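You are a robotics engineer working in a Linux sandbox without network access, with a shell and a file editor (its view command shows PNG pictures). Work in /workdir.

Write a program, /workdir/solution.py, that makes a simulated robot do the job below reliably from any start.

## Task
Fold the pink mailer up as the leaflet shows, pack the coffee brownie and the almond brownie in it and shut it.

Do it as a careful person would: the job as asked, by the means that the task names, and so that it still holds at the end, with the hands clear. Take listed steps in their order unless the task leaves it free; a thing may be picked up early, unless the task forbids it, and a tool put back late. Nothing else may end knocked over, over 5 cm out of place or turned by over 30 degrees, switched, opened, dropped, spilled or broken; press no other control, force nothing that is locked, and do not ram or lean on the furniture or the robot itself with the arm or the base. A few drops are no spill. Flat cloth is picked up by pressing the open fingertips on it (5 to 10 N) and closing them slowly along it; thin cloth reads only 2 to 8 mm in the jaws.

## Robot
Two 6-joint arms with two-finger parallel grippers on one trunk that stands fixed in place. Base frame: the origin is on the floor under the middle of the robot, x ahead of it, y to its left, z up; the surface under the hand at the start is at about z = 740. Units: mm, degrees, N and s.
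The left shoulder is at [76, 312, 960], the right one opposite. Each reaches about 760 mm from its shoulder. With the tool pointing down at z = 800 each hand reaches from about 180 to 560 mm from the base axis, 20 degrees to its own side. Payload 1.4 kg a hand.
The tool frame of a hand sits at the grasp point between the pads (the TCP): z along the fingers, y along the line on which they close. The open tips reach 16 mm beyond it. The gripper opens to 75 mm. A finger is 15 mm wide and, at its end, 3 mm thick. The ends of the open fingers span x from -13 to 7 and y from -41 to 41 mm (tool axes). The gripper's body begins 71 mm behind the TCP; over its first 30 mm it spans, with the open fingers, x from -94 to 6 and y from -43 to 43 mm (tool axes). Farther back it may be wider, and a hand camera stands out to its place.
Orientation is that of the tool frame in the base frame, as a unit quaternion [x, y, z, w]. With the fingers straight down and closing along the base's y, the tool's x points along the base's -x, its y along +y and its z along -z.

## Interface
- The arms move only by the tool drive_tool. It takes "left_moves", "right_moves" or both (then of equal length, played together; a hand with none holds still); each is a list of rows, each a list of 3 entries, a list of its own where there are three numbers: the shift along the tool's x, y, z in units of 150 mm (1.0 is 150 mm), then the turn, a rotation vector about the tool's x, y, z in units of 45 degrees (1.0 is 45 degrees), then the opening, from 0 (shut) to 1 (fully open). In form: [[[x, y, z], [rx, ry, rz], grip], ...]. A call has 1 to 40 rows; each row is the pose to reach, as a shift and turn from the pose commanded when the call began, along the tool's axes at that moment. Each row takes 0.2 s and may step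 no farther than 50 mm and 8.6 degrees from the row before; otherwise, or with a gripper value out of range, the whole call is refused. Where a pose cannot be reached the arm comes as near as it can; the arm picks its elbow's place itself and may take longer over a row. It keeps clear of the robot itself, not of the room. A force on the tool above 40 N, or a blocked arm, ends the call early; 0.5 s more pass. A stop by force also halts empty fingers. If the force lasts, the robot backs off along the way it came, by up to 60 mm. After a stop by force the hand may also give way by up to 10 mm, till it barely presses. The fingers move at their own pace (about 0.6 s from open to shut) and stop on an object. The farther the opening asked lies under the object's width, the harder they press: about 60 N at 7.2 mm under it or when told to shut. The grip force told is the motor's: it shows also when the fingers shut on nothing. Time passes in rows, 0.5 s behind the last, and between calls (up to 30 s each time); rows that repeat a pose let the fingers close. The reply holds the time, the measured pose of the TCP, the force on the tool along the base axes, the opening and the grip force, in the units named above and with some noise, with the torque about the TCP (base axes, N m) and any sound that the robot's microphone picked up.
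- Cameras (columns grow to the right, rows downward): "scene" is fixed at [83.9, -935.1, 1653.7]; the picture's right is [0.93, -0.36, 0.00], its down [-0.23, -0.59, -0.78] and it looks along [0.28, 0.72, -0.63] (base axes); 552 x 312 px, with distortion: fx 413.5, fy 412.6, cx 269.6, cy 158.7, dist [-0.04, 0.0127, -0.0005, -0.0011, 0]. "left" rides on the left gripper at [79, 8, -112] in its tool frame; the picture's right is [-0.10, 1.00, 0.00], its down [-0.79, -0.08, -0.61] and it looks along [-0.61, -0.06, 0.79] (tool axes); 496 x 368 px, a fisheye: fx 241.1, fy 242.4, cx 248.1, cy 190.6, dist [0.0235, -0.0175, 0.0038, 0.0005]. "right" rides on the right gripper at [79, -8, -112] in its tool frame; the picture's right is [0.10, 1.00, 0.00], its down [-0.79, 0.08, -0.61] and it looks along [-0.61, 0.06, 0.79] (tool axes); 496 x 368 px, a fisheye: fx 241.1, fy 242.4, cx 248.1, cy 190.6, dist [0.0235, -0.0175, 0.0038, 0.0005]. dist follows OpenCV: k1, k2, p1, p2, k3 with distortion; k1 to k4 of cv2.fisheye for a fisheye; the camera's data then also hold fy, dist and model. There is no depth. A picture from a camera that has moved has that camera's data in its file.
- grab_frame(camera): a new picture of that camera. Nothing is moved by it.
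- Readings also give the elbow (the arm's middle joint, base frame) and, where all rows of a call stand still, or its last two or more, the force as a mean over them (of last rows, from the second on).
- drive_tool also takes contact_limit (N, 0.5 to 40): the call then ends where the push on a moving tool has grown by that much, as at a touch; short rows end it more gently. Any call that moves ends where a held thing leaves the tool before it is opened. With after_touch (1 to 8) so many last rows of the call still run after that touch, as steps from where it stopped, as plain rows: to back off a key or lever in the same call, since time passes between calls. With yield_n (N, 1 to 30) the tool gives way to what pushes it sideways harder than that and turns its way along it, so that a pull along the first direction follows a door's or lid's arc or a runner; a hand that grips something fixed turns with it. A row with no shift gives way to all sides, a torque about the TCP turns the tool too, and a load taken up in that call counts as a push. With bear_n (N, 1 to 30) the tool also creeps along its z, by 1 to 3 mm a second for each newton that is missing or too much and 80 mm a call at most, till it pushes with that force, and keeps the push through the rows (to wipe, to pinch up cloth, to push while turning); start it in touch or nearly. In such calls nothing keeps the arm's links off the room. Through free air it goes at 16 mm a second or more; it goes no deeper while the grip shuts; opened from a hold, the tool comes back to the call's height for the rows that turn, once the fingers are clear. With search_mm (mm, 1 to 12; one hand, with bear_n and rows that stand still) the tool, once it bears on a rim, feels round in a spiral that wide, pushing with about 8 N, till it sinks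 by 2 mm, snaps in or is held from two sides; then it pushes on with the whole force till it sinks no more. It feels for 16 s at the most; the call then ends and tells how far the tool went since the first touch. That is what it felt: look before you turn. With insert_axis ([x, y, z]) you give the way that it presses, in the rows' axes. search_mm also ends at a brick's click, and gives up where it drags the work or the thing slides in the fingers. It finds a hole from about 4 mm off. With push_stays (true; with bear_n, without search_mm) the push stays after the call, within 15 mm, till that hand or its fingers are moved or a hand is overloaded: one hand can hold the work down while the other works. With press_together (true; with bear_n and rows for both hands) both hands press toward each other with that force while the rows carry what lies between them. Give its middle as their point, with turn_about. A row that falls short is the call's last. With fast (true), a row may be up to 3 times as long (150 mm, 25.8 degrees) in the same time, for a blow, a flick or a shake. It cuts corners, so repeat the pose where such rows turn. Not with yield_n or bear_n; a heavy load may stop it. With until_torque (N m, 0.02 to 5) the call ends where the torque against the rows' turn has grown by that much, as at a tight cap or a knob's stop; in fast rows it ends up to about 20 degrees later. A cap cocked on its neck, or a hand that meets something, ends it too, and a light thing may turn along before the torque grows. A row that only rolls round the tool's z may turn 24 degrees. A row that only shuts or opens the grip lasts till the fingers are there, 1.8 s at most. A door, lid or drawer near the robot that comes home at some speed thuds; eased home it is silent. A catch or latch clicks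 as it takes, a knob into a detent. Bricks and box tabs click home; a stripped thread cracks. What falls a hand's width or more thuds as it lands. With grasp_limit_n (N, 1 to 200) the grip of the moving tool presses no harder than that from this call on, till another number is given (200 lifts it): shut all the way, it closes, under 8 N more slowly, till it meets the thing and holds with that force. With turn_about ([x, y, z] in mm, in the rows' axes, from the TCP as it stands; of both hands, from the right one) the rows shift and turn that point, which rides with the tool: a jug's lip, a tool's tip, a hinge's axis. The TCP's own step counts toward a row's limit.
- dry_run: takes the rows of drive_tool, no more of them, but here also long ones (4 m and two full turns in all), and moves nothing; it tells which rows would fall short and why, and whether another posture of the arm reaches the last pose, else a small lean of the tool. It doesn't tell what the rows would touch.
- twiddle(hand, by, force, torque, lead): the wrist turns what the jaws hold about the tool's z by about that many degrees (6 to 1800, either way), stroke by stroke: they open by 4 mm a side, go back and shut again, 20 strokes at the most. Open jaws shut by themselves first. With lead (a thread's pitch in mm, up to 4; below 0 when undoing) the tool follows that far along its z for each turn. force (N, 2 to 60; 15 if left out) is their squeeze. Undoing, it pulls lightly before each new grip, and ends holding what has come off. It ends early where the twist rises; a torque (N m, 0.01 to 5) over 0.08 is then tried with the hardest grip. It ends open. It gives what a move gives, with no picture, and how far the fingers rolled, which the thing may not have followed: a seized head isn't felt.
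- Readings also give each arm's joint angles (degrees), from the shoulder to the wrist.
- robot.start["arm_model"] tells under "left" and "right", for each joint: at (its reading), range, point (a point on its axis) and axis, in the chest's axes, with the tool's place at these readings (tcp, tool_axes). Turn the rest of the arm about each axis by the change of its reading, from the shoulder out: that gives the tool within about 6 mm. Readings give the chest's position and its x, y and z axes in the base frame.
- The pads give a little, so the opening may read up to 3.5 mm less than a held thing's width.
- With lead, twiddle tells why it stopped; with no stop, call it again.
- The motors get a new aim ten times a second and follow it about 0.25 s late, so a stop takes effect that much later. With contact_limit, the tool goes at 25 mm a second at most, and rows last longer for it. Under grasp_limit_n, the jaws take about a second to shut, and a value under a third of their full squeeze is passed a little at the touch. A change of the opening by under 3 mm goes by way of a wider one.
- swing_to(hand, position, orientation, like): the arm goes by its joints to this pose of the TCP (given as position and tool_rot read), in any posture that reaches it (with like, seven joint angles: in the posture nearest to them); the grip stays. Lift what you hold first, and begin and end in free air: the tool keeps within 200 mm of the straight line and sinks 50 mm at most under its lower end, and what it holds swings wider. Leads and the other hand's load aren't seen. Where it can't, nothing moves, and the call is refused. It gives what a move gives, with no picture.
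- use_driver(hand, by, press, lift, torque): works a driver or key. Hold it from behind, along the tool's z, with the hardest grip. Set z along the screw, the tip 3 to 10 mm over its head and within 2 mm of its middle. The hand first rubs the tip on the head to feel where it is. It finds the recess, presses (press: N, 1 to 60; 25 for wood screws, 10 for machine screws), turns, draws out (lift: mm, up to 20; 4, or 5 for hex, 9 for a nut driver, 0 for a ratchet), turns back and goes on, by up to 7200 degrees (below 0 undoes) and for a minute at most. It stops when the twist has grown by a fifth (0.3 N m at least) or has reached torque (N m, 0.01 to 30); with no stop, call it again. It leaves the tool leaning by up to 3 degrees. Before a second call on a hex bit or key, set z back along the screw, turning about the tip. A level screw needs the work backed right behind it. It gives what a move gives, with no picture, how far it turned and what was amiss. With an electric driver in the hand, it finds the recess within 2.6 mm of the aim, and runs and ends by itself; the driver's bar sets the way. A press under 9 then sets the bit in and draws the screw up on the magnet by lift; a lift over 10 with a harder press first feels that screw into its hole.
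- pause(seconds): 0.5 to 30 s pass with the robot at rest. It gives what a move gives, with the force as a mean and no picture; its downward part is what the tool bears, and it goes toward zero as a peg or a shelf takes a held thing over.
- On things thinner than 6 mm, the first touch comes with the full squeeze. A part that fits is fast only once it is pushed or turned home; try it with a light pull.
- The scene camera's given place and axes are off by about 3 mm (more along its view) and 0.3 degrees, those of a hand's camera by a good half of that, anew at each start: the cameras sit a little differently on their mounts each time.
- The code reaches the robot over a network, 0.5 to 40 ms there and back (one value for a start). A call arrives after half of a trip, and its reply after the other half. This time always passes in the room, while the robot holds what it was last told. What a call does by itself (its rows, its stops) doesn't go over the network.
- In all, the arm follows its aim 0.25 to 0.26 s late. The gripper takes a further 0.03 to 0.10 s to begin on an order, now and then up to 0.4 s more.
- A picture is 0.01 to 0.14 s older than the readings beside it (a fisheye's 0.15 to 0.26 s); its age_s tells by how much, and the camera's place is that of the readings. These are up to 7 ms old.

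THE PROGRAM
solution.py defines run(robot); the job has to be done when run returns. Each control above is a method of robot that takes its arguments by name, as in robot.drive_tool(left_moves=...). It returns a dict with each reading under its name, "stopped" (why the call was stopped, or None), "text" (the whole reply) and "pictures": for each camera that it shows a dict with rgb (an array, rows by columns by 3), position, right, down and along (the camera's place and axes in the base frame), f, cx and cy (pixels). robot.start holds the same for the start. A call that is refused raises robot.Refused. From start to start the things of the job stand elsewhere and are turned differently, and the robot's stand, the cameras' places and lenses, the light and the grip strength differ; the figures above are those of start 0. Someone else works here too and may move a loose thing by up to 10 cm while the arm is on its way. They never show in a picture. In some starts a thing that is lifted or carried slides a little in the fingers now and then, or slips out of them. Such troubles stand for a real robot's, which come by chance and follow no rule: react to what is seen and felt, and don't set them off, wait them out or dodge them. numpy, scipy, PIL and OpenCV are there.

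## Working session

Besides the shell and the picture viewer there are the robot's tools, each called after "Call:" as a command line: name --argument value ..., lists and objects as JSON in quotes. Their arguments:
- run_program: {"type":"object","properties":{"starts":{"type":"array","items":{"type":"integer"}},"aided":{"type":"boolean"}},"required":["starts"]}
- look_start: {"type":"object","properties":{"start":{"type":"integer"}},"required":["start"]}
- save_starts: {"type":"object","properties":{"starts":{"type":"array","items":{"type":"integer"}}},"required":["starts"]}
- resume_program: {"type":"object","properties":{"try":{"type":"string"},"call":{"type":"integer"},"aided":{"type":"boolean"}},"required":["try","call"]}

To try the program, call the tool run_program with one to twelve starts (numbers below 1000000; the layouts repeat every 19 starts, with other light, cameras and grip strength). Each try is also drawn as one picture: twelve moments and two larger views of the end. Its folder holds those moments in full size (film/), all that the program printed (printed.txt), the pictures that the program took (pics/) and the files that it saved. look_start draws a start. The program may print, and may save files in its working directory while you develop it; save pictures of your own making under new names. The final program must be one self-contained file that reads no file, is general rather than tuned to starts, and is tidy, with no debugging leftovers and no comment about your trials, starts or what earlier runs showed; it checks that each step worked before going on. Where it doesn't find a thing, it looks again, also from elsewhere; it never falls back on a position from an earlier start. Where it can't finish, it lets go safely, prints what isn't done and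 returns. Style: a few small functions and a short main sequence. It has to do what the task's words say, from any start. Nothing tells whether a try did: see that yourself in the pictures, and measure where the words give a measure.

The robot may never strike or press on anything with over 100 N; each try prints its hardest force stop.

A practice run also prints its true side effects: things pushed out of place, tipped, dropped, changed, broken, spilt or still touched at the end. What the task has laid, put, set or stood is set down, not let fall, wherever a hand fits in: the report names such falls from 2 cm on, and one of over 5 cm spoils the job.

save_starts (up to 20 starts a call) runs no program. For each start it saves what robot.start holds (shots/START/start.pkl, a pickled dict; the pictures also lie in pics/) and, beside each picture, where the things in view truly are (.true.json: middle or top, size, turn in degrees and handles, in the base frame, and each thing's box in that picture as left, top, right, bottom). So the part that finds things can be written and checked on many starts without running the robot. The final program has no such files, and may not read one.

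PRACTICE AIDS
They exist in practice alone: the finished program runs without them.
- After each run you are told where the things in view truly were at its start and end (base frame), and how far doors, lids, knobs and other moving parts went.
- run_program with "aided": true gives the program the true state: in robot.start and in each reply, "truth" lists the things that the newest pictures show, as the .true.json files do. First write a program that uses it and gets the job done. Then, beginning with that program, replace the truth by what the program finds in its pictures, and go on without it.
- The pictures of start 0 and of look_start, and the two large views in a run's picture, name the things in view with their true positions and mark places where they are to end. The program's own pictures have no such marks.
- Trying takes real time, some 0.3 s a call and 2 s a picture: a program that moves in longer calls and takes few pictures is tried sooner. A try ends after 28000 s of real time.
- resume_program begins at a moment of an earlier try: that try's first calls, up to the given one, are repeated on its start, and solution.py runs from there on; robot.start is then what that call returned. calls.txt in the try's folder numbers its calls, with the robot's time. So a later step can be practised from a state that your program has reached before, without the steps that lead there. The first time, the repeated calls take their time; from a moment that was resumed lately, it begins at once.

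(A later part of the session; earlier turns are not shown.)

```bash
cd /workdir/dev; wc -l p*.py; cat p1_math.py p2_arm.py
```

```text
  100 p1_math.py
  317 p2_arm.py
   48 p3_cam.py
   80 p4_model.py
  173 p5_see.py
   67 p6_moves.py
  163 p6z_look.py
  274 p7_fold.py
  138 p8_pack.py
  106 p9_lid.py
  144 p9z_main.py
   13 pics.py
 1623 total
"""Folds the mailer blank into a box, packs both brownies and shuts the lid. Units: mm, degrees, N."""
import re
from contextlib import suppress
from functools import reduce

import cv2
import numpy as np
from scipy.spatial.transform import Rotation

X, Y, Z = np.eye(3)


class NotDone(Exception):
    """A step of the job could not be finished."""


class Bumped(NotDone):
    """A move was cut short by a force, or it did not feel as it should."""


# ---------------------------------------------------------------- poses

def unit(v):
    v = np.asarray(v, float)
    return v / np.linalg.norm(v)


def sin(degrees):
    return np.sin(np.radians(degrees))


def cos(degrees):
    return np.cos(np.radians(degrees))


def heading(v):
    return np.degrees(np.arctan2(v[1], v[0]))


def wrap(degrees):
    return (degrees + 180) % 360 - 180


def turn(vector):
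    """The rotation matrix of a rotation vector."""
    return cv2.Rodrigues(np.radians(np.asarray(vector, float)))[0]


def turn_of(R):
    return Rotation.from_matrix(R).as_rotvec(degrees=True)


def pose(p=(0, 0, 0), R=None):
    T = np.eye(4)
    T[:3, 3] = p
    if R is not None:
        T[:3, :3] = R
    return T


def nudge(x):
    return pose(x[:3], turn(x[3:6]))


def inv(T):
    return pose(-T[:3, :3].T @ T[:3, 3], T[:3, :3].T)


def apply(T, p):
    return np.asarray(p, float) @ T[:3, :3].T + T[:3, 3]


def hinge(point, vector):
    R = turn(vector)
    return pose(np.asarray(point, float) - R @ np.asarray(point, float), R)


def apart(A, B):
    """The shift and the turn that lead from pose A to pose B."""
    return np.r_[B[:3, 3] - A[:3, 3], turn_of(B[:3, :3] @ A[:3, :3].T)]


def between(A, B, share):
    d = share * apart(A, B)
    return pose(A[:3, 3] + d[:3], turn(d[3:]) @ A[:3, :3])


def facing(along, camera):
    """The tool's orientation with the fingers along one direction and the camera's side towards another."""
    z = unit(along)
    x = unit(np.asarray(camera, float) - z * np.dot(camera, z))
    return np.column_stack([x, np.cross(z, x), z])


def slopes(function, x, step=0.01):
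    """A function's value and its derivatives."""
    value = function(x)
    return value, np.array([(function(x + step * e) - value) / step for e in np.eye(len(x))]).T


# ---------------------------------------------------------------- arms

SHOULDER, UPPER, FORE, CRANK, WRIST = 20.0, 264.0, 252.25, 13.772, 73.8
WRIST_IN_TOOL = np.array([-44.0, 0.0, -166.55])
TIP = np.array([0.0, 0.0, 16.0])
LOW = np.array([-148, -88, 2, -88, 2, -118]) + 3.0
HIGH = np.array([173, 118, 175, 88, 178, 118]) - 3.0
FRICTION = np.array([0.25, 0.95, 0.75, 0.55, 0.55, 0.55])
STIFFNESS = np.array([80, 80, 80, 10, 10, 10]) * 1000 * np.pi / 180
ERROR_SPREAD = np.r_[[2.5] * 6, 15, 15, 5, 0.7, 0.7, 0.7, 1.2, 1.2, 1.2, 0.2, 0.2, 0.2, 0.3, 0.3, 0.3, [0.15] * 6]
FLIP = np.diag([-1.0, 1.0, -1.0])
ROBOT = pose([0, 0, 741.5], turn(Z * -90))


def loads(q):
    """The shares of their greatest weight that the three pitch joints bear."""
    hand = 1.7 * sin(q[1] + q[2] + q[3])
    fore = hand + 5.2 * sin(q[1] + q[2] - CRANK)
    return np.array([(fore + 8.5 * sin(q[1])) / 12, fore / 6, hand / 1.7])


class Arm:
    """One arm: its kinematics, the errors of its readings and what it was last told."""

    def __init__(self, start, name):
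        self.name, self.side = name, 1 if name == "right" else -1
        chest = pose(start["chest position"], Rotation.from_matrix(np.array(start["chest axes"]).T).as_matrix())
        self.base = chest @ pose([60, -300 * self.side, 0])
        self.mirror = np.diag([1.0, self.side, 1.0, 1.0])
        self.error = np.zeros(len(ERROR_SPREAD))
        self.sights = []
        self.lead, self.drag, self.push, self.grip = np.zeros(6), np.zeros((2, 6)), np.zeros(3), 1.0
        self.command, self.point = None, TIP
        self.read(start)
        self.q, self.mount = self.angles, inv(self.reading) @ Camera(start["pictures"][name]).pose

    def read(self, reply):
        self.reading = pose(reply[self.name + "_position"], Rotation.from_quat(reply[self.name + "_tool_rot"]).as_matrix())
        self.angles = self.inverse(self.reading)
        self.gap = reply[self.name + "_finger_gap"]
        self.force = np.array(reply[self.name + "_contact_force"])

    def rest(self):
        self.command, self.q, self.lead, self.push = self.reading, self.angles, np.zeros(6), np.zeros(3)

    def forward(self, q):
        pitch, fore = q[1] + q[2] + q[3] - 180, q[1] + q[2] - CRANK
        out = SHOULDER + UPPER * sin(q[1]) + FORE * sin(fore) - WRIST * sin(pitch)
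        up = UPPER * cos(q[1]) + FORE * cos(fore) - WRIST * cos(pitch)
        R = turn(Z * q[0]) @ turn(Y * pitch) @ turn(X * (90 - q[4])) @ turn(Z * -q[5]) @ FLIP
        T = pose(np.array([out * cos(q[0]), out * sin(q[0]), up]) - R @ WRIST_IN_TOOL, R)
        return self.base @ self.mirror @ T @ self.mirror

    def inverse(self, T):
        """The joint angles for a pose as it is read; they may lie beyond the limits."""
        T = self.mirror @ inv(self.base) @ T @ self.mirror
        wrist = apply(T, WRIST_IN_TOOL)
        swing = heading(wrist)
        M = turn(Z * -swing) @ T[:3, :3] @ FLIP
        pitch, lean = np.degrees([np.arctan2(M[0, 2], M[2, 2]), np.arcsin(np.clip(-M[1, 2], -1, 1))])
        out = np.hypot(*wrist[:2]) - SHOULDER + WRIST * sin(pitch)
        up = wrist[2] + WRIST * cos(pitch)
        bend = np.degrees(np.arccos(np.clip((out ** 2 + up ** 2 - UPPER ** 2 - FORE ** 2) / (2 * UPPER * FORE), -1, 1)))
        raised = heading([up, out]) - heading([UPPER + FORE * cos(bend), FORE * sin(bend)])
        elbow = bend + CRANK
        return np.array([swing, raised, elbow, pitch + 180 - raised - elbow, 90 - lean, -heading([M[1, 1], M[1, 0]])])

    def slack(self, q, lead, error):
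        return error[:6] + np.r_[0, error[18:21] * loads(q), 0, 0] + error[21:27] * lead

    def truly(self, q, lead=None, error=None):
        """Where the tool really is when the joints read q."""
        error = self.error if error is None else error
        slack = self.slack(q, self.lead if lead is None else lead, error)
        return self.base @ nudge(error[6:12]) @ inv(self.base) @ self.forward(q + slack)

    def joints_for(self, T):
        """The readings at which the tool really is at this pose."""
        q = self.inverse(self.base @ inv(nudge(self.error[6:12])) @ inv(self.base) @ T)
        return q - self.slack(q, self.lead, self.error)

    def room(self, T):
        """By how many degrees the joints stay within their limits at this pose."""
        q = self.joints_for(T)
        return min((q - LOW).min(), (HIGH - q).min(), q[2] - CRANK - 8)

    @property
    def aim(self):
        return self.truly(self.q)

    @property
    def place(self):
        return self.truly(self.angles)

    @property
    def lag(self):
        return apply(self.aim, self.point) - apply(self.place, self.point)

    def felt(self):
        """The force with which the tool pushes, by how far it has stayed behind its aim."""
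        J = slopes(lambda q: apply(self.forward(q), self.point), self.q)[1]
        return self.push + np.linalg.solve(J @ np.diag(180 / np.pi / STIFFNESS) @ J.T, self.lag)

    def camera_pose(self, q, lead, error):
        return self.truly(q, lead, error) @ self.mount @ nudge(error[12:18])

    def calibrate(self, seen, spread):
        """Fits the errors of the readings to the camera poses that were seen, if this new one agrees with the others."""
        def misfit(x):
            rows = [weight @ apart(np.eye(4), inv(T) @ self.camera_pose(q, lead, x)) for q, lead, T, weight in sights]
            return np.concatenate(rows + [x / ERROR_SPREAD])

        sights, error = self.sights + [(self.angles, self.lead, seen, np.linalg.cholesky(np.linalg.inv(spread)).T)], self.error
        for _ in range(3):
            value, J = slopes(misfit, error)
            error = error - np.linalg.lstsq(J, value, rcond=None)[0]
        self.misfit = (misfit(error) ** 2).sum()
        if self.misfit < 30 + 20 * len(sights):
            self.sights, self.error = sights, error

    def row(self, q, grip, push, point):
        """The next commanded pose: it leads the joints by their friction and by the force that is asked."""
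        self.lead = np.clip(self.lead + (q - self.q) / 0.15, -1, 1)
        self.q, self.grip, self.push, self.point = q, grip, push, point
        told = q + self.lead * FRICTION * np.r_[1, 0.6 + 0.7 * loads(q)[0], 1, 1, 1, 1]
        told = told + (self.drag[0] * (1 - self.lead) + self.drag[1] * (1 + self.lead)) / 2
        if push.any():
            told = told + slopes(lambda a: apply(self.forward(a), point), q)[1].T @ push * 180 / np.pi / STIFFNESS
        return self.forward(np.clip(told, LOW - 2, HIGH + 2))

    def learn(self, moved):
        """Takes what is left of a free move as friction, and leads each joint towards its aim again."""
        short = self.q - self.angles
        for j in np.flatnonzero((moved * self.lead > 0.1) | (short * self.lead > 0.1)):
            if abs(self.lead[j]) > 0.9:
                way = int(self.lead[j] > 0)
                self.drag[way, j] = np.clip(self.drag[way, j] + 0.8 * short[j], -1, 1)
        self.lead = np.where(abs(short) > 0.2, np.sign(short), self.lead)


def spot(p, lean=(0, 0), camera=-90):
    """A fingertip's pose: its place, how far the hand leans towards x and y, and the heading of the camera's side."""
    along = -np.r_[np.tan(np.radians(lean)), 1]
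    return pose(p, facing(along, [cos(camera), sin(camera), 0]))


class Path:
    """The rows of one arm, from where it was last sent.

    They are given as poses of a point of the tool in a frame whose x points to the arm's own side.
    """

    def __init__(self, arm, frame=ROBOT, tip=TIP):
        self.arm, self.rows, self.q, self.grip = arm, [], arm.q, arm.grip
        self.frame, self.tool = frame @ np.diag([arm.side, 1, 1, 1]), pose(-np.asarray(tip, float)) @ arm.mirror
        self.T, self.push = self.local(arm.aim), arm.push @ self.frame[:3, :3]

    def local(self, T):
        return inv(self.frame) @ T @ inv(self.tool)

    def joints(self, T):
        return self.arm.joints_for(self.frame @ T @ self.tool)

    def room(self, T):
        return self.arm.room(self.frame @ T @ self.tool)

    def add(self, q):
        self.q = np.clip(q, LOW, HIGH)
        self.rows.append((self.q, self.grip, self.frame[:3, :3] @ self.push, inv(self.tool)[:3, 3]))

    def to(self, goal=None, pace=30.0, push=None, rows=1):
        """A straight move, at so many mm a row, while the force at the point changes to the one given."""
        start, first = self.T, self.push
        goal = start if goal is None else goal
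        push = first if push is None else np.asarray(push, float)
        d = apart(start, goal)
        n = int(np.ceil(max(rows, np.linalg.norm(d[:3]) / pace, np.linalg.norm(d[3:]) / min(6, pace / 2.5),
                            np.linalg.norm(push - first) / 3) - 1e-6))
        for i in range(1, n + 1):
            self.push = first + (push - first) * i / n
            self.add(self.joints(between(start, goal, i / n)))
        self.T = goal
        return self

    def by(self, shift, **how):
        return self.to(pose(shift) @ self.T, **how)

    def swing(self, goal):
        """A move by the joints, which never sinks under its lower end."""
        first, last = self.q, np.clip(self.joints(goal), LOW, HIGH)
        trail = [self.arm.truly(first + (last - first) * s) for s in np.linspace(0, 1, 9)]
        steps = np.array([apart(a, b) for a, b in zip(trail, trail[1:])]).reshape(8, 2, 3)
        n = int(8 * (np.linalg.norm(steps, axis=2) / [34, 6]).max()) + 1
        for i in range(1, n + 1):
            T = self.local(self.arm.truly(first + (last - first) * i / n))
            T[2, 3] = max(T[2, 3], min(self.T[2, 3], goal[2, 3]))
            self.add(self.joints(T))
        self.T = goal
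        return self

    def jaws(self, gap, rows=0):
        self.grip = float(np.clip(gap / 75, 0, 1))
        return self.wait(rows)

    def wait(self, rows):
        for _ in range(rows):
            self.add(self.q)
        return self


class Hands:
    """Both arms, the calls that move them, and what is known of the things on the table."""

    def __init__(self, robot):
        self.robot, self.heard = robot, ""
        self.both = self.left, self.right = Arm(robot.start, "left"), Arm(robot.start, "right")
        self.box, self.angles, self.locked = None, dict.fromkeys(PANELS, 0), set()
        self.brownies, self.far, self.station = {}, None, None

    def path(self, arm, tip=TIP):
        return Path(arm, self.box, tip)

    def other(self, arm):
        return self.left if arm is self.right else self.right

    def nearest(self, p):
        return self.right if p[1] < 0 else self.left

    def heed(self, reply):
        self.reply = reply
        self.heard += " ".join(re.findall("heard: (.*)", reply["text"]))
        for arm in self.both:
            arm.read(reply)

    def anchor(self, arm):
        """Sends an arm to where it is, so that its commanded pose is known again."""
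        arm.command = arm.reading
        self.heed(self.robot.swing_to(hand=arm.name, position=arm.command[:3, 3].tolist(),
                                      orientation=Rotation.from_matrix(arm.command[:3, :3]).as_quat().tolist()))

    def send(self, rows, **options):
        """Drives through the first of these poses in one call; gives the ones that are left."""
        arms, steps = list(rows[0]), []
        for arm in arms:
            if arm.command is None:
                self.anchor(arm)
        last = {arm: arm.command for arm in arms}
        for row in rows:
            n = int((np.linalg.norm([apart(last[arm], row[arm][0]).reshape(2, 3) for arm in arms], axis=2) / [47, 7]).max()) + 1
            steps += [{arm: (between(last[arm], row[arm][0], k / n), row[arm][1]) for arm in arms} for k in range(1, n + 1)]
            last = {arm: row[arm][0] for arm in arms}
        moves, count = {arm.name + "_moves": [] for arm in arms}, 0
        while count < min(40, len(steps)) and all(not m or np.linalg.norm(m[-1][1]) < 2.3 for m in moves.values()):
            for arm, (T, grip) in steps[count].items():
                D = inv(arm.command) @ T
                moves[arm.name + "_moves"].append([(D[:3, 3] / 150).tolist(), (turn_of(D[:3, :3]) / 45).tolist(), grip])
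            count += 1
        self.heed(self.robot.drive_tool(**moves, **options))
        stopped = self.reply["stopped"] or ""
        unheld = re.search(r"row (\d+).*left the tool", stopped)
        if unheld:
            idle = {arm: (arm.command, arm.grip) for arm in self.both if arm.command is not None}
            for arm in self.both:
                arm.command = arm.reading
            return [{**idle, **row} for row in steps[min(int(unheld[1]), len(steps) - 1):]]
        if stopped:
            for arm in self.both:
                arm.rest()
            raise Bumped(stopped)
        for arm in arms:
            arm.command = None if "out of reach" in self.reply["text"] else steps[count - 1][arm][0]
        return steps[count:]

    def play(self, *paths, **options):
        """Runs the paths side by side."""
        count = max(len(path.rows) for path in paths)
        for path in paths:
            path.wait(count - len(path.rows))
        rows = [{path.arm: (path.arm.row(*path.rows[i]), path.rows[i][1]) for path in paths} for i in range(count)]
        while rows:
            rows = self.send(rows, **options)

    def place(self, *paths, within=1.5):
        """Runs free moves and corrects their ends by the readings."""
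        for _ in range(4):
            before = [path.arm.angles for path in paths]
            self.play(*[path.wait(2) for path in paths])
            off = [path.arm for path in paths if np.linalg.norm(apart(path.arm.place, path.arm.aim)[:3]) > within]
            for path, angles in zip(paths, before):
                lead = path.arm.lead
                path.arm.learn(path.arm.angles - angles)
                if path.arm not in off:
                    path.arm.lead = lead
            if not off:
                break
            paths = [Path(arm) for arm in off]

    def settle(self):
        """Waits till both hands stand still, as pictures are older than the readings."""
        for _ in range(5):
            before = [arm.reading for arm in self.both]
            self.heed(self.robot.pause(seconds=0.5))
            if max(np.linalg.norm(apart(T, arm.reading) * [1, 1, 1, 4, 4, 4]) for T, arm in zip(before, self.both)) < 2:
                break

    def look(self, arm=None):
        """A picture from an arm's camera, with the pose at which it really is; else from the scene camera."""
        name = arm.name if arm else "scene"
        if arm:
            self.settle()
        camera = Camera(self.robot.grab_frame(camera=name)["pictures"][name])
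        if arm:
            arm.angles = arm.inverse(camera.pose @ inv(arm.mount))
            camera.pose = arm.camera_pose(arm.angles, arm.lead, arm.error)
        return camera
```

```bash
cd /workdir/dev; cat p6_moves.py p6z_look.py
```

```text
# ---------------------------------------------------------------- moves

PAD, CORNER, TOE, SLOPE, CHISEL, HEEL = np.array([(-2.0, 0, 16), (4, 0, 16), (-8, 0, 16), (-41, 0, -26), (4, 20, 16), (6, 0, -71)])
ENDS = {"front": -1, "back": 1}


def leaning(p, lean, towards=0, roll=0):
    """A fingertip's pose: the hand leans towards a heading, and so does its camera unless the hand is rolled."""
    return pose(p, turn(Z * towards) @ turn(Y * lean) @ turn(Z * roll) @ np.diag([1.0, -1, -1]))


def hold(hands, arm, p, lean, towards, gap=45, force=17, level=1.5):
    """Presses the card down under both fingertips; the push stays."""
    down = leaning((*p, level), lean, towards)
    above = pose(-down[:3, 2] * 40 + Z * 70) @ down
    hands.place(hands.path(arm, CORNER).jaws(gap).swing(above).to(pose(Z * 25) @ down).to(pose(Z * 8) @ down, pace=9))
    hands.play(hands.path(arm, CORNER).to(down, pace=1.5).to(push=-Z * force).wait(1))


def onward(hands, arm):
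    """A path for the same point of the tool as the last one."""
    return hands.path(arm, arm.point * [1, arm.side, 1])


def lift_off(hands, arm, up=90):
    return onward(hands, arm).to(push=[0, 0, 0]).by(Z * up)


def withdraw(hands):
    """Lets go, and draws the hands that are low back along their fingers and up."""
    paths = [Path(arm).jaws(arm.gap + 14, 3).to(push=[0, 0, 0]) for arm in hands.both if arm.place[2, 3] < TABLE + 215]
    if paths:
        hands.play(*[path.by(-path.T[:3, 2] * 60, pace=15).by(Z * 50) for path in paths])


class Span:
    """A pinch that lifts a flat flap: one fingertip stands in its crease, the other takes its edge, and the hand rolls."""

    def __init__(self, hands, arm, crease, inward, camera, width, lean=0):
        self.hands, self.arm, self.inward, self.width = hands, arm, inward, width
        self.start = spot((*crease, 0), lean * np.array([cos(camera), sin(camera)]), camera)
        self.x = 4 if lean else -2

    def path(self, gap):
        return self.hands.path(self.arm, [self.x, np.sign(self.start[:3, 1] @ self.inward) * gap / 2, 16])

    def at(self, roll, inside, up):
        return pose(self.start[:3, 3] + self.inward * inside + Z * up, turn(np.cross(Z, self.inward) * roll) @ self.start[:3, :3])

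    def lift(self, top):
        hands, width, inside = self.hands, self.width, (72 - self.width) / 2 - 1.5
        hands.place(self.path(72).jaws(72).swing(self.at(-2, inside, 76)).to(self.at(-2, inside, 6)))
        hands.play(self.path(72).to(self.at(-2, inside, 1), pace=1.2).to(push=-Z * 9).wait(1))
        hands.play(self.path(72).jaws(width + 1, 3).to(push=-Z * 18).jaws(width - 6, 4), grasp_limit_n=20)
        report(hands, 'squeezed')
        hands.play(self.path(width).to(self.at(top, -1.5, 1), push=-Z * 11 / sin(top), pace=6).wait(1))
        report(hands, f'roll {top}', self.arm.name)

    def drop(self, roll, gap=72):
        hands = self.hands
        hands.play(self.path(self.width).to(self.at(roll, -1.5, 1), pace=6).wait(1))
        hands.play(self.path(gap).jaws(gap, 3))
        path = self.path(gap).to(push=[0, 0, 0])
        hands.play(path.by(-path.T[:3, 2] * 45, pace=12))
        report(hands, 'opened', self.arm.name)


# ---------------------------------------------------------------- looking and sliding

SURVEY = leaning([150, -15, 215], 33)
SHUT_JAWS = np.array([(4, 0, 21), (4, 42, -60), (4, -42, -60)])
GRIPPER = np.array([(x, y * half, z) for x, half, z in ((0, 12, 20), (10, 48, -70), (-98, 48, -55), (0, 45, -230), (-98, 45, -230)) for y in (-1, 1)])
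VIEWS = [SURVEY, spot([60, 0, 150]), spot([150, 20, 110], (27, 0), -25), leaning([190, 30, 110], 50, 0, -90),
         spot([40, -50, 110], (0, -31)), spot([-30, 60, 100], (17, -11), -105), spot([90, 100, 110], (6, -6), 10),
         leaning([150, 0, 130], 35, 0, 170), spot([120, -30, 100], (-11, 6), -63)]


def over_mailer(hands, low=(340, -50), high=(435, 50)):
    """A frame at the mailer, square to the robot and within easy reach."""
    return pose([*np.clip(hands.box[:2, 3], low, high), 0]) @ ROBOT


def park(hands, *arms):
    hands.play(*[Path(arm).jaws(0).swing(leaning([340, 360, 220], 15)) for arm in arms])


def stand_aside(hands, *arms):
    hands.play(*[Path(arm).jaws(0).swing(spot([510, -10, 240], camera=160)) for arm in arms])


def see_table(hands):
    """Finds the flat blank, the leaflet and the brownies."""
    stand_aside(hands, *hands.both)
    for arm in (None, None, *hands.both):
        if arm:
            park(hands, arm)
        camera = hands.look(arm)
        box = find_blank(camera)
        if box is not None:
            hands.box = fit_mailer([camera], box, hands.angles)[0]
            hands.far = find_leaflet(camera, hands.box)
            hands.brownies = {name: find_brownie(camera, name, [450, 0], 620, hands.far) for name in ("almond", "coffee")}
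            return
    raise NotDone("the mailer was not found")


def calibrate(hands):
    """Learns the errors of both arms' readings from how their cameras see the flat blank."""
    see_table(hands)
    for _ in range(3):
        box = hands.box
        for arm in hands.both:
            arm.sights, arm.error = [], arm.error * 0
            frame = over_mailer(hands, (340, -30 - 40 * arm.side), (400, 30 - 40 * arm.side))
            for view in [view for view in VIEWS if Path(arm, frame).room(view) > 2]:
                hands.play(Path(arm, frame).swing(view).wait(1))
                camera = hands.look(arm)
                fit = fit_blank(camera, inv(camera.pose) @ box)
                if fit:
                    arm.calibrate(box @ inv(fit[0]), fit[1])
                    note(arm.name[0], round(arm.misfit))
            hands.play(Path(arm, frame).swing(SURVEY))
            stand_aside(hands, arm)
        see_table(hands)
        moved = apart(box, hands.box)
        if np.linalg.norm(moved * [1, 1, 0, 0, 0, 3]) < 5 and min(len(arm.sights) for arm in hands.both) >= 3:
            return
    raise NotDone("the hands' cameras did not get a steady view of the blank")


def survey(hands, arms):
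    """Pictures of the mailer from these arms, with the hands blanked out."""
    hands.play(*[Path(arm, over_mailer(hands)).jaws(0).swing(SURVEY).wait(1) for arm in arms])
    cameras = [hands.look(arm) for arm in arms]
    for arm, camera in zip(arms, cameras):
        for points in [apply(arm.place, SHUT_JAWS)] + [apply(other.place, GRIPPER) for other in hands.both if other not in arms]:
            cv2.fillConvexPoly(camera.card, cv2.convexHull(np.int32(camera.project(points))), 0)
    return cameras


def locate(hands, expected=None):
    """Looks at the mailer from both sides and measures its pose and its angles, above all those that should have changed."""
    angles, unsure = {**hands.angles, **(expected or {})}, [name for name, angle in (expected or {}).items() if angle > 0]
    for least in (0.93, 0.9, 0.85):
        frame, cameras = over_mailer(hands), survey(hands, hands.both)
        found = [fit_mailer(cameras, hands.box, angles, unsure, hands.locked)]
        if found[0][2] < least:
            bent = [name for name in PANELS if angles[name] > 10]
            found += [fit_mailer(cameras, hands.box @ pose([u, v, 0], turn(Z * yaw)), angles, bent, hands.locked)
                      for u, v in ((0, 0), (70, 0), (-35, 60), (-35, -60)) for yaw in (-40, 0, 40)]
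        hands.box, hands.angles, fit, _ = max(found, key=lambda result: result[3])
        if fit > least and np.linalg.norm(apart(frame, over_mailer(hands))[:2]) < 60:
            return
        angles, unsure = hands.angles, [name for name in PANELS if name != "floor"] * (fit < least)
    raise NotDone("the mailer was lost from sight")


def glance(hands, arm):
    """Measures the mailer's pose anew with one hand's camera, while the other hand holds it."""
    box, _, fit, _ = fit_mailer(survey(hands, [arm]), hands.box, hands.angles, locked=hands.locked)
    if fit > 0.9:
        hands.box = box


def reaching(arm, p):
    """A fingertip on a point of the base frame: the hand leans outward, away from the trunk, and far off towards its shoulder."""
    home = (arm.base[:2, 3] - p[:2])[::-1] * [-arm.side, 1]
    far = np.interp(np.linalg.norm(home), (420, 710), (0, 1))
    lean = unit(home) * 52 * far + [18 * (1 - far), np.clip((300 - p[0]) / 4, 0, 20)]
    return spot(apply(inv(ROBOT), p) * [arm.side, 1, 1], lean, 0)


def slide(hands, trails, force=5):
    """Presses a fingertip on the first point of each arm's trail and draws what is under it along, pulling harder while it lags."""
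    def ends(step):
        return [step(Path(arm), reaching(arm, trail[0])) for arm, trail in trails.items()]

    hands.place(*ends(lambda path, T: path.jaws(0).swing(pose([20, 0, 90]) @ T).to(pose(Z * 25) @ T).to(pose(Z * 8) @ T, pace=9)), within=3)
    hands.play(*ends(lambda path, T: path.to(T, pace=1.5).to(push=-Z * force).wait(1)))
    count, more = len(next(iter(trails.values()))), dict.fromkeys(trails, 0)
    for first in range(1, count + 20, 4):
        paths = [Path(arm) for arm in trails]
        for path in paths:
            for i in np.unique(np.minimum(range(first, first + 4), count - 1)):
                before, T = (reaching(path.arm, p) for p in trails[path.arm][i - 1:i + 1])
                step = (T - before)[:3, 3]
                path.to(T, push=more[path.arm] + force * (0.5 * step / (np.linalg.norm(step) + 0.2) - Z))
        hands.play(*[path.wait(1) for path in paths])
        for path in paths:
            more[path.arm] += 0.8 * (path.arm.felt() - path.arm.push) @ path.frame[:3, :3] * [1, 1, 0]
        report(hands, f'slid {first}/{count}')
        if first + 4 >= count and max(np.linalg.norm((path.T - path.local(path.arm.place))[:2, 3]) for path in paths) < 3:
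            break
    paths = [Path(arm) for arm in trails]
    hands.play(*[path.to(path.local(path.arm.place), push=-Z * force).to(push=[0, 0, 0]).by([20, 0, 90]) for path in paths])


def far_end(hands, box):
    """The least x of the leaning leaflet's foot that leaves room for the mailer at this pose."""
    return (np.vstack(shape(box, hands.angles)) - Z * TABLE).dot([1, 0, -0.5]).max()


def at_station(hands, slack):
    off = apart(hands.box, lying(hands.station[0], 0, hands.station[1]))
    return (abs(off[[0, 1, 5]]) < slack * np.array([10, 20, 4.5])).all()


def bring(hands):
    """Slides and turns the mailer to its station straight ahead, stroke by stroke and clear of the leaflet."""
    x, yaw = hands.station
    for slack in [1.4] + [1] * 8:
        if at_station(hands, slack):
            return
        miss = wrap(yaw - heading(hands.box[:, 0]))
        stroke = miss / np.ceil(abs(miss) / 62 + 1e-6)
        goal = lying(x if stroke == miss else max(x, hands.box[0, 3] - 20), 0, heading(hands.box[:, 0]) + stroke)
        count = int((np.linalg.norm(apart(hands.box, goal)[:2]) + 2 * abs(stroke)) / 9) + 3
        poses = [between(hands.box, goal, share) for share in np.linspace(0, 1, count)]
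        limit = max(hands.far - 8, far_end(hands, hands.box))
        poses = [pose(-X * max(0, far_end(hands, T) - limit)) @ T for T in poses]
        across = hands.box[:3, :3].T @ turn(Z * -stroke / 2) @ Y * (128 if hands.angles["back"] > 30 else 112)
        try:
            slide(hands, {arm: [apply(T, Z * CARD - across * arm.side) for T in poses] for arm in hands.both})
            hands.box = poses[-1]
        except Bumped:
            withdraw(hands)
        locate(hands)
    raise NotDone("the mailer could not be slid into place")
```

```bash
cd /workdir/dev; cat p7_fold.py
```

```text
# ---------------------------------------------------------------- folding

def spring(angle, rest, stiffness):
    """The torque that a crease takes at this angle when it last came to rest at that one."""
    return stiffness * np.clip(angle - rest, 0, 0.44 * angle + 6)


def table(x, *rows):
    """Interpolates rows of numbers by their first column."""
    first, *others = np.transpose(rows)
    return [np.interp(x, first, column) for column in others]


def loosen_side(hands, arm):
    span = Span(hands, arm, (INNER, -14), -X, -90, 62, 15)
    span.lift(45)
    span.drop(22)


def loosen_back(hands, arm):
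    span = Span(hands, arm, (118, 63), -Y, 0, 58)
    span.lift(58)
    span.drop(22, 64)


def loosen_front(hands, arm):
    span = Span(hands, arm, (60, -END), Y, 0, 60, 22)
    span.lift(41)
    span.drop(22)


def push_back(hands, arm, top, holder):
    """Sweeps the back wall up to this angle from the side."""
    def at(angle):
        r, u, lean = table(angle, (4, 80, 100, 60), (8, 75, 90, 62), (20, 68, 86, 70), (32, 60, 82, 75), (60, 50, 78, 76),
                           (100, 52, 74, 72), (120, 54, 72, 60), (140, 54, 70, 52))
        return leaning([u, END + r * cos(angle), r * sin(angle)], lean, -5, -90)

    def add(path, angle, rest, more=0):
        force = more + (spring(angle, rest, 4.4) + 30 * cos(angle) * (angle > rest)) / 55
        path.to(at(angle), push=(Z * cos(angle) - Y * sin(angle)) * force, pace=8)

    rest = hands.angles["back"]
    first = max(4, rest - 16)
    entry = pose(X * 90) @ at(first)
    hands.place(hands.path(arm, CORNER).jaws(0).swing(pose([20, 0, 70]) @ entry).to(entry, pace=15))
    hold(hands, hands.other(arm), *holder)
    path = hands.path(arm, CORNER).to(at(first), pace=12)
    for angle in np.linspace(first, top, 12):
        add(path, angle, rest + 5)
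    add(path, top, rest + 5, 5 * (top > 120))
    hands.play(path.wait(3))
    report(hands, 'back top', 'scene')
    path, rest = hands.path(arm, CORNER), 0.56 * top - 3
    for angle in np.linspace(top, rest - 18, 7):
        add(path, angle, rest)
    hands.play(path.to(push=[0, 0, 0]).by(X * 110, pace=15).by([20, 0, 70]))
    hands.play(lift_off(hands, hands.other(arm), 60))
    report(hands, 'back free', 'scene')


def start_back(hands, arm):
    push_back(hands, arm, 88, ((15, -28), 25, -5, 52))


def finish_back(hands, arm):
    push_back(hands, arm, 140, ((0, -100), 45, -22, 30))


def at_front(angle):
    """The pose of the near fingertip on the outside of the front wall."""
    r, tilt, lean = table(angle, (0, 59, 22, 12), (16, 54, 25, 12), (30, 52, 27, 12), (50, 50, 26, 17), (70, 48, 18, 22),
                          (90, 48, 10, 27), (115, 49, 8, 32), (140, 50, 8, 32))
    return spot([68, -END - r * cos(angle), r * sin(angle)], (lean, -tilt), 0)


def push_front(hands, arm):
    """Gets the near finger's pad under the front wall's edge and sweeps the wall up."""
    def add(path, angle, rest, more=0):
        path.to(at_front(angle), push=(Z * cos(angle) + Y * sin(angle)) * (more + spring(angle, rest, 4.4) / 55), pace=8)

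    tip, entry = CHISEL, pose(-Y * 16) @ at_front(4)
    hands.place(hands.path(arm, tip).jaws(40).swing(pose([0, 30, 100]) @ entry).to(pose(Z * 40) @ entry).to(pose(Z * 16) @ entry, pace=12), within=3)
    hands.place(hands.path(arm, tip).to(entry, pace=4))
    hold(hands, hands.other(arm), (12, 28), 40, 0, 24)
    path = hands.path(arm, tip)
    for angle in np.linspace(4, 140, 12):
        add(path, angle, hands.angles["front"], *table(angle, (4, 0), (16, 1.3), (45, 1.8), (70, 0.6), (90, 0)))
    add(path, 140, hands.angles["front"], 5)
    hands.play(path.wait(3))
    report(hands, 'front top', 'scene')
    path = hands.path(arm, tip)
    for angle in np.linspace(140, 66, 6):
        add(path, angle, 76)
    hands.play(path.by(Z * 40, pace=15).by([60, 0, 50]))
    hands.play(lift_off(hands, hands.other(arm), 80))
    report(hands, 'front free', 'scene')


def fold_ear(hands, arm, wall):
    """Bends the ear of the front or back wall well past square."""
    end, ear, upright = ENDS[wall], (wall + " ear", 1), hands.angles[wall] > 86
    reach, high, rest = (37, 38, 75) if upright else (44, 20, 0)
    keys = ([(0, -35, 42), (60, -5, 42), (160, 0, 42)] if wall == "front" else
            [(30, -10, 54), (90, -42, 52), (160, -68, 46)] if upright else [(30, -3, 42), (90, -40, 42), (160, -68, 42)])

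    def add(path, angle, rest):
        panel = folded(ear, {wall: hands.angles[wall], ear: angle})
        yaw, lean = table(angle, *keys)
        return path.to(leaning(np.maximum(apply(panel, [EAR + reach, end * (END + high), -5]), [0, -200, 8]), lean, yaw, -90),
                       push=panel[:3, 2] * spring(angle, rest, 1.44) / (reach + 2), pace=10)

    sweep = np.linspace(0.7 * rest - 32, 160, 10)
    first = add(hands.path(arm), sweep[0], rest).T
    hands.place(hands.path(arm).jaws(0).swing(pose([70, 0, 60]) @ first).to(pose([45, 0, 10]) @ first), within=3)
    path = hands.path(arm).to(first, pace=12)
    for angle in sweep:
        add(path, angle, rest)
    hands.play(path.wait(2))
    report(hands, wall + ' ear top', 'scene')
    if np.linalg.norm(arm.lag) > 19:
        raise Bumped("the fingertip missed the ear")
    path = hands.path(arm)
    for angle in range(140, 59, -20):
        add(path, angle, 82)
    hands.play(path.by([60, 0, 30], pace=20))
    report(hands, wall + ' ear free', 'scene')


def fold_ears(hands, arm):
    hold(hands, hands.other(arm), (140, -12), 15, 0, 55)
    fold_ear(hands, arm, "back")
    fold_ear(hands, arm, "front")
    hands.play(lift_off(hands, hands.other(arm), 90))


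def sideways(p, lean, pitch=20):
    """A pose with the jaws closing across a side wall, pitched away from the lid."""
    return pose(p, turn(Y * lean) @ turn(X * pitch) @ leaning(p, 0, -90)[:3, :3])


def square_walls(hands, arm):
    """Stands the front and back walls upright by bearing on their ears; the other hand keeps them so."""
    def path(wall):
        return hands.path(arms[wall], SLOPE + Y * (31 if wall == "back" else 10))

    def at(wall, share):
        ear, first = (wall + " ear", 1), hands.angles[wall]
        panel = folded(ear, {wall: first + share * (94 - first), ear: hands.angles[ear[0], arms[wall].side]})
        return leaning(apply(panel, [EAR + 30, ENDS[wall] * 121.4, 0]), 42, 0, 180)

    holder = hands.other(arm)
    arms = {"front": arm, "back": holder}
    hands.place(*[path(wall).jaws(62 * (wall == "back")).swing(pose([50, -20, 60]) @ at(wall, 0)).to(pose(Z * 20) @ at(wall, 0), pace=15)
                  for wall in arms], within=2.5)
    hands.play(*[path(wall).to(at(wall, 0), pace=4).to(push=-Z * 6).wait(1) for wall in arms])
    report(hands, 'landed', 'scene')
    paths = {"front": path("front"), "back": path("back").wait(3)}
    for wall in arms:
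        for share in np.linspace(0, 1, 8)[1:]:
            paths[wall].to(at(wall, share), push=[0, -1.5 * ENDS[wall], -6 - 5 * share], pace=7)
    hands.play(*[path.wait(2) for path in paths.values()])
    report(hands, 'squared', 'scene')
    hands.play(hands.path(holder, SLOPE).to(push=-Z * 20).wait(2))
    hands.play(lift_off(hands, arm, 30).by([70, 0, 20]), hands.path(holder, SLOPE).wait(4).jaws(48, 3))
    report(hands, 'pressed', 'scene')


def lean_lid(hands, arm):
    """Tips the lid back as far as it stays by itself, so that a rising side clears the wing."""
    def at(angle):
        return leaning(apply(folded("lid", {"back": 90, "lid": angle}), [55, LID - 25, 2]), 50, -60, -90)

    path = hands.path(arm).jaws(0).swing(pose([110, -30, -20]) @ at(16)).to(at(16))
    hands.play(path.to(at(0), pace=10).to(at(-17), push=Y * 0.8, pace=7).wait(2))
    report(hands, 'lid leant', 'scene')
    hands.play(hands.path(arm).to(at(4), push=[0, 0, 0], pace=12).by([130, -20, 0]))


ROLL = ((7, 18, 24, 0, 62, 20, 0.4, -0.8), (20, 27, 24, 0, 68, 22, 0.7, -1), (35, 43, 27, 14, 75, 27, 0.9, -0.6),
        (48, 55, 31, 56, 76, 32, 0.9, 0), (66, 76, 30, 56, 72, 37, 1.6, 0.4), (76, 90, 30, 50, 58, 46, 2, 1),
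        (84, 104, 30, 45, 44, 50, 2.4, 1.6), (89, 120, 30, 39, 31, 50, 2.6, 2.4), (90, 136, 32, 32, 22, 49, 2.6, 2.5),
        (90, 152, 36, 24, 14, 48, 2.4, 2.5), (90, 168, 40, 17, 6, 48, 2, 2.5))


def roll_side(hands, arm):
    """Scoops a side up by its inner wall and pinches it over the ears. False if it caught on the way up.

    The other hand holds lightly at first, so that the ears can ride up on the outer wall.
    """
    def add(path, outer, bend, reach, gap, lean, pitch, inward, down):
        angles = {("outer", 1): outer, ("rim", 1): bend / 2, ("inner", 1): bend / 2}
        touch = apply(folded(("inner", 1), angles), [INNER + reach, 24, -2])
        return path.jaws(gap).to(sideways(touch, lean, pitch) @ pose(-Y * gap / 2), push=[-inward, 0, -down], pace=16)

    def follow(path, keys):
        return reduce(lambda path, key: add(path, *key), keys, path)

    hands.place(hands.path(arm, PAD).jaws(0).swing(sideways([270, 24, 80], 60)).to(sideways([255, 24, 30], 60)), within=3)
    hands.place(hands.path(arm, PAD).to(sideways([245, 24, 6], 60), pace=6))
    path, holder = follow(hands.path(arm, PAD).to(sideways([216, 24, 6], 60), pace=10), ROLL[:5]), onward(hands, hands.other(arm))
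    firm = holder.push
    holder.to(push=-Z * 9).wait(len(path.rows) - len(holder.rows) - 2).to(push=firm)
    hands.play(add(path, *ROLL[5]).wait(1), holder, grasp_limit_n=35)
    report(hands, 'half rolled', 'scene')
    if (arm.felt() @ path.frame[:3, :3])[0] < -7:
        hands.play(follow(hands.path(arm, PAD), ROLL[4::-1]).to(push=[0, 0, 0]).by(X * 70, pace=15).by(Z * 60))
        report(hands, 'backed off', 'scene')
        return False
    hands.play(follow(hands.path(arm, PAD), ROLL[6:]).wait(1))
    report(hands, 'rolled', 'scene')
    return True


def on_rim(lean=0):
    """The pose of the gripper's heel on the rim of a side that stands between its jaws."""
    return sideways([95.5, -42, 66], lean, 48)


def press_rim(hands, arm, gap, force, lean=0):
    """The jaws hold a side together while the gripper's body bears on its rim."""
    path = hands.path(arm, HEEL).to(on_rim(lean), push=-Z * min(force, 14), pace=8)
    hands.play(path.jaws(gap, 2).to(push=-Z * force).wait(3))
    report(hands, f'rim {gap} {force} {lean}', 'scene')


def take_side(hands, arm, force):
    """Holds the box by a side that is home."""
    above = pose(Z * 70) @ on_rim()
    hands.place(hands.path(arm, HEEL).jaws(36).swing(pose([10, 0, 40]) @ above).to(above), within=2.5)
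    hands.play(hands.path(arm, HEEL).by(-Z * 64, pace=10).by(-Z * 6, pace=3).jaws(12, 3), grasp_limit_n=35)
    press_rim(hands, arm, 8, force)


def lock_side(hands, arm, holder):
    """Presses a rolled side home, with the jaws firm and light by turns, till its tabs are heard to click."""
    hands.play(hands.path(arm, HEEL).jaws(16).to(on_rim(), push=-Z * 10, pace=8).wait(3))
    press_rim(hands, arm, 7, 14)
    if "click" not in hands.heard and (arm.lag[2] < -22 or arm.lag[2] > -1 and arm.gap < 8.5):
        raise Bumped("the side is not between the jaws")
    if holder:
        with suppress(Bumped):
            press_rim(hands, arm, 10.2, 25, -2)
        hands.play(hands.path(holder, SLOPE).to(push=[0, 0, 0], rows=10).by(Z * 14, pace=3).by([50, 0, 50]))
    for lean, force in ((-3, 27), (-6, 28), (-3, 29), (-6, 30), (0, 28), (-4, 29.5), (-9, 30)) * 3:
        with suppress(Bumped):
            press_rim(hands, arm, 7, 14, lean)
            if "click" in hands.heard:
                return
            press_rim(hands, arm, 10.2, force, lean)


def let_go(hands, *arms):
    hands.play(*[hands.path(arm, HEEL).jaws(34, 3).to(push=[0, 0, 0]).by([0, -20, 90], pace=20) for arm in arms])
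    report(hands, 'free', 'scene')


def carry_back(hands):
    """Takes a box that has strayed by a side that is home, and moves it to its station."""
    for slack in (1.6, 1.6, 2):
        if at_station(hands, slack):
            return
        arm = max((arm for arm in hands.both if ("outer", arm.side) in hands.locked), key=lambda arm: hands.path(arm, HEEL).room(on_rim()))
        try:
            take_side(hands, arm, 3)
            hands.box = lying(hands.station[0], 0, hands.station[1])
            hands.play(hands.path(arm, HEEL).to(on_rim(), pace=5).wait(2))
            report(hands, 'carried', 'scene')
            let_go(hands, arm)
        except Bumped:
            withdraw(hands)
        locate(hands)
```

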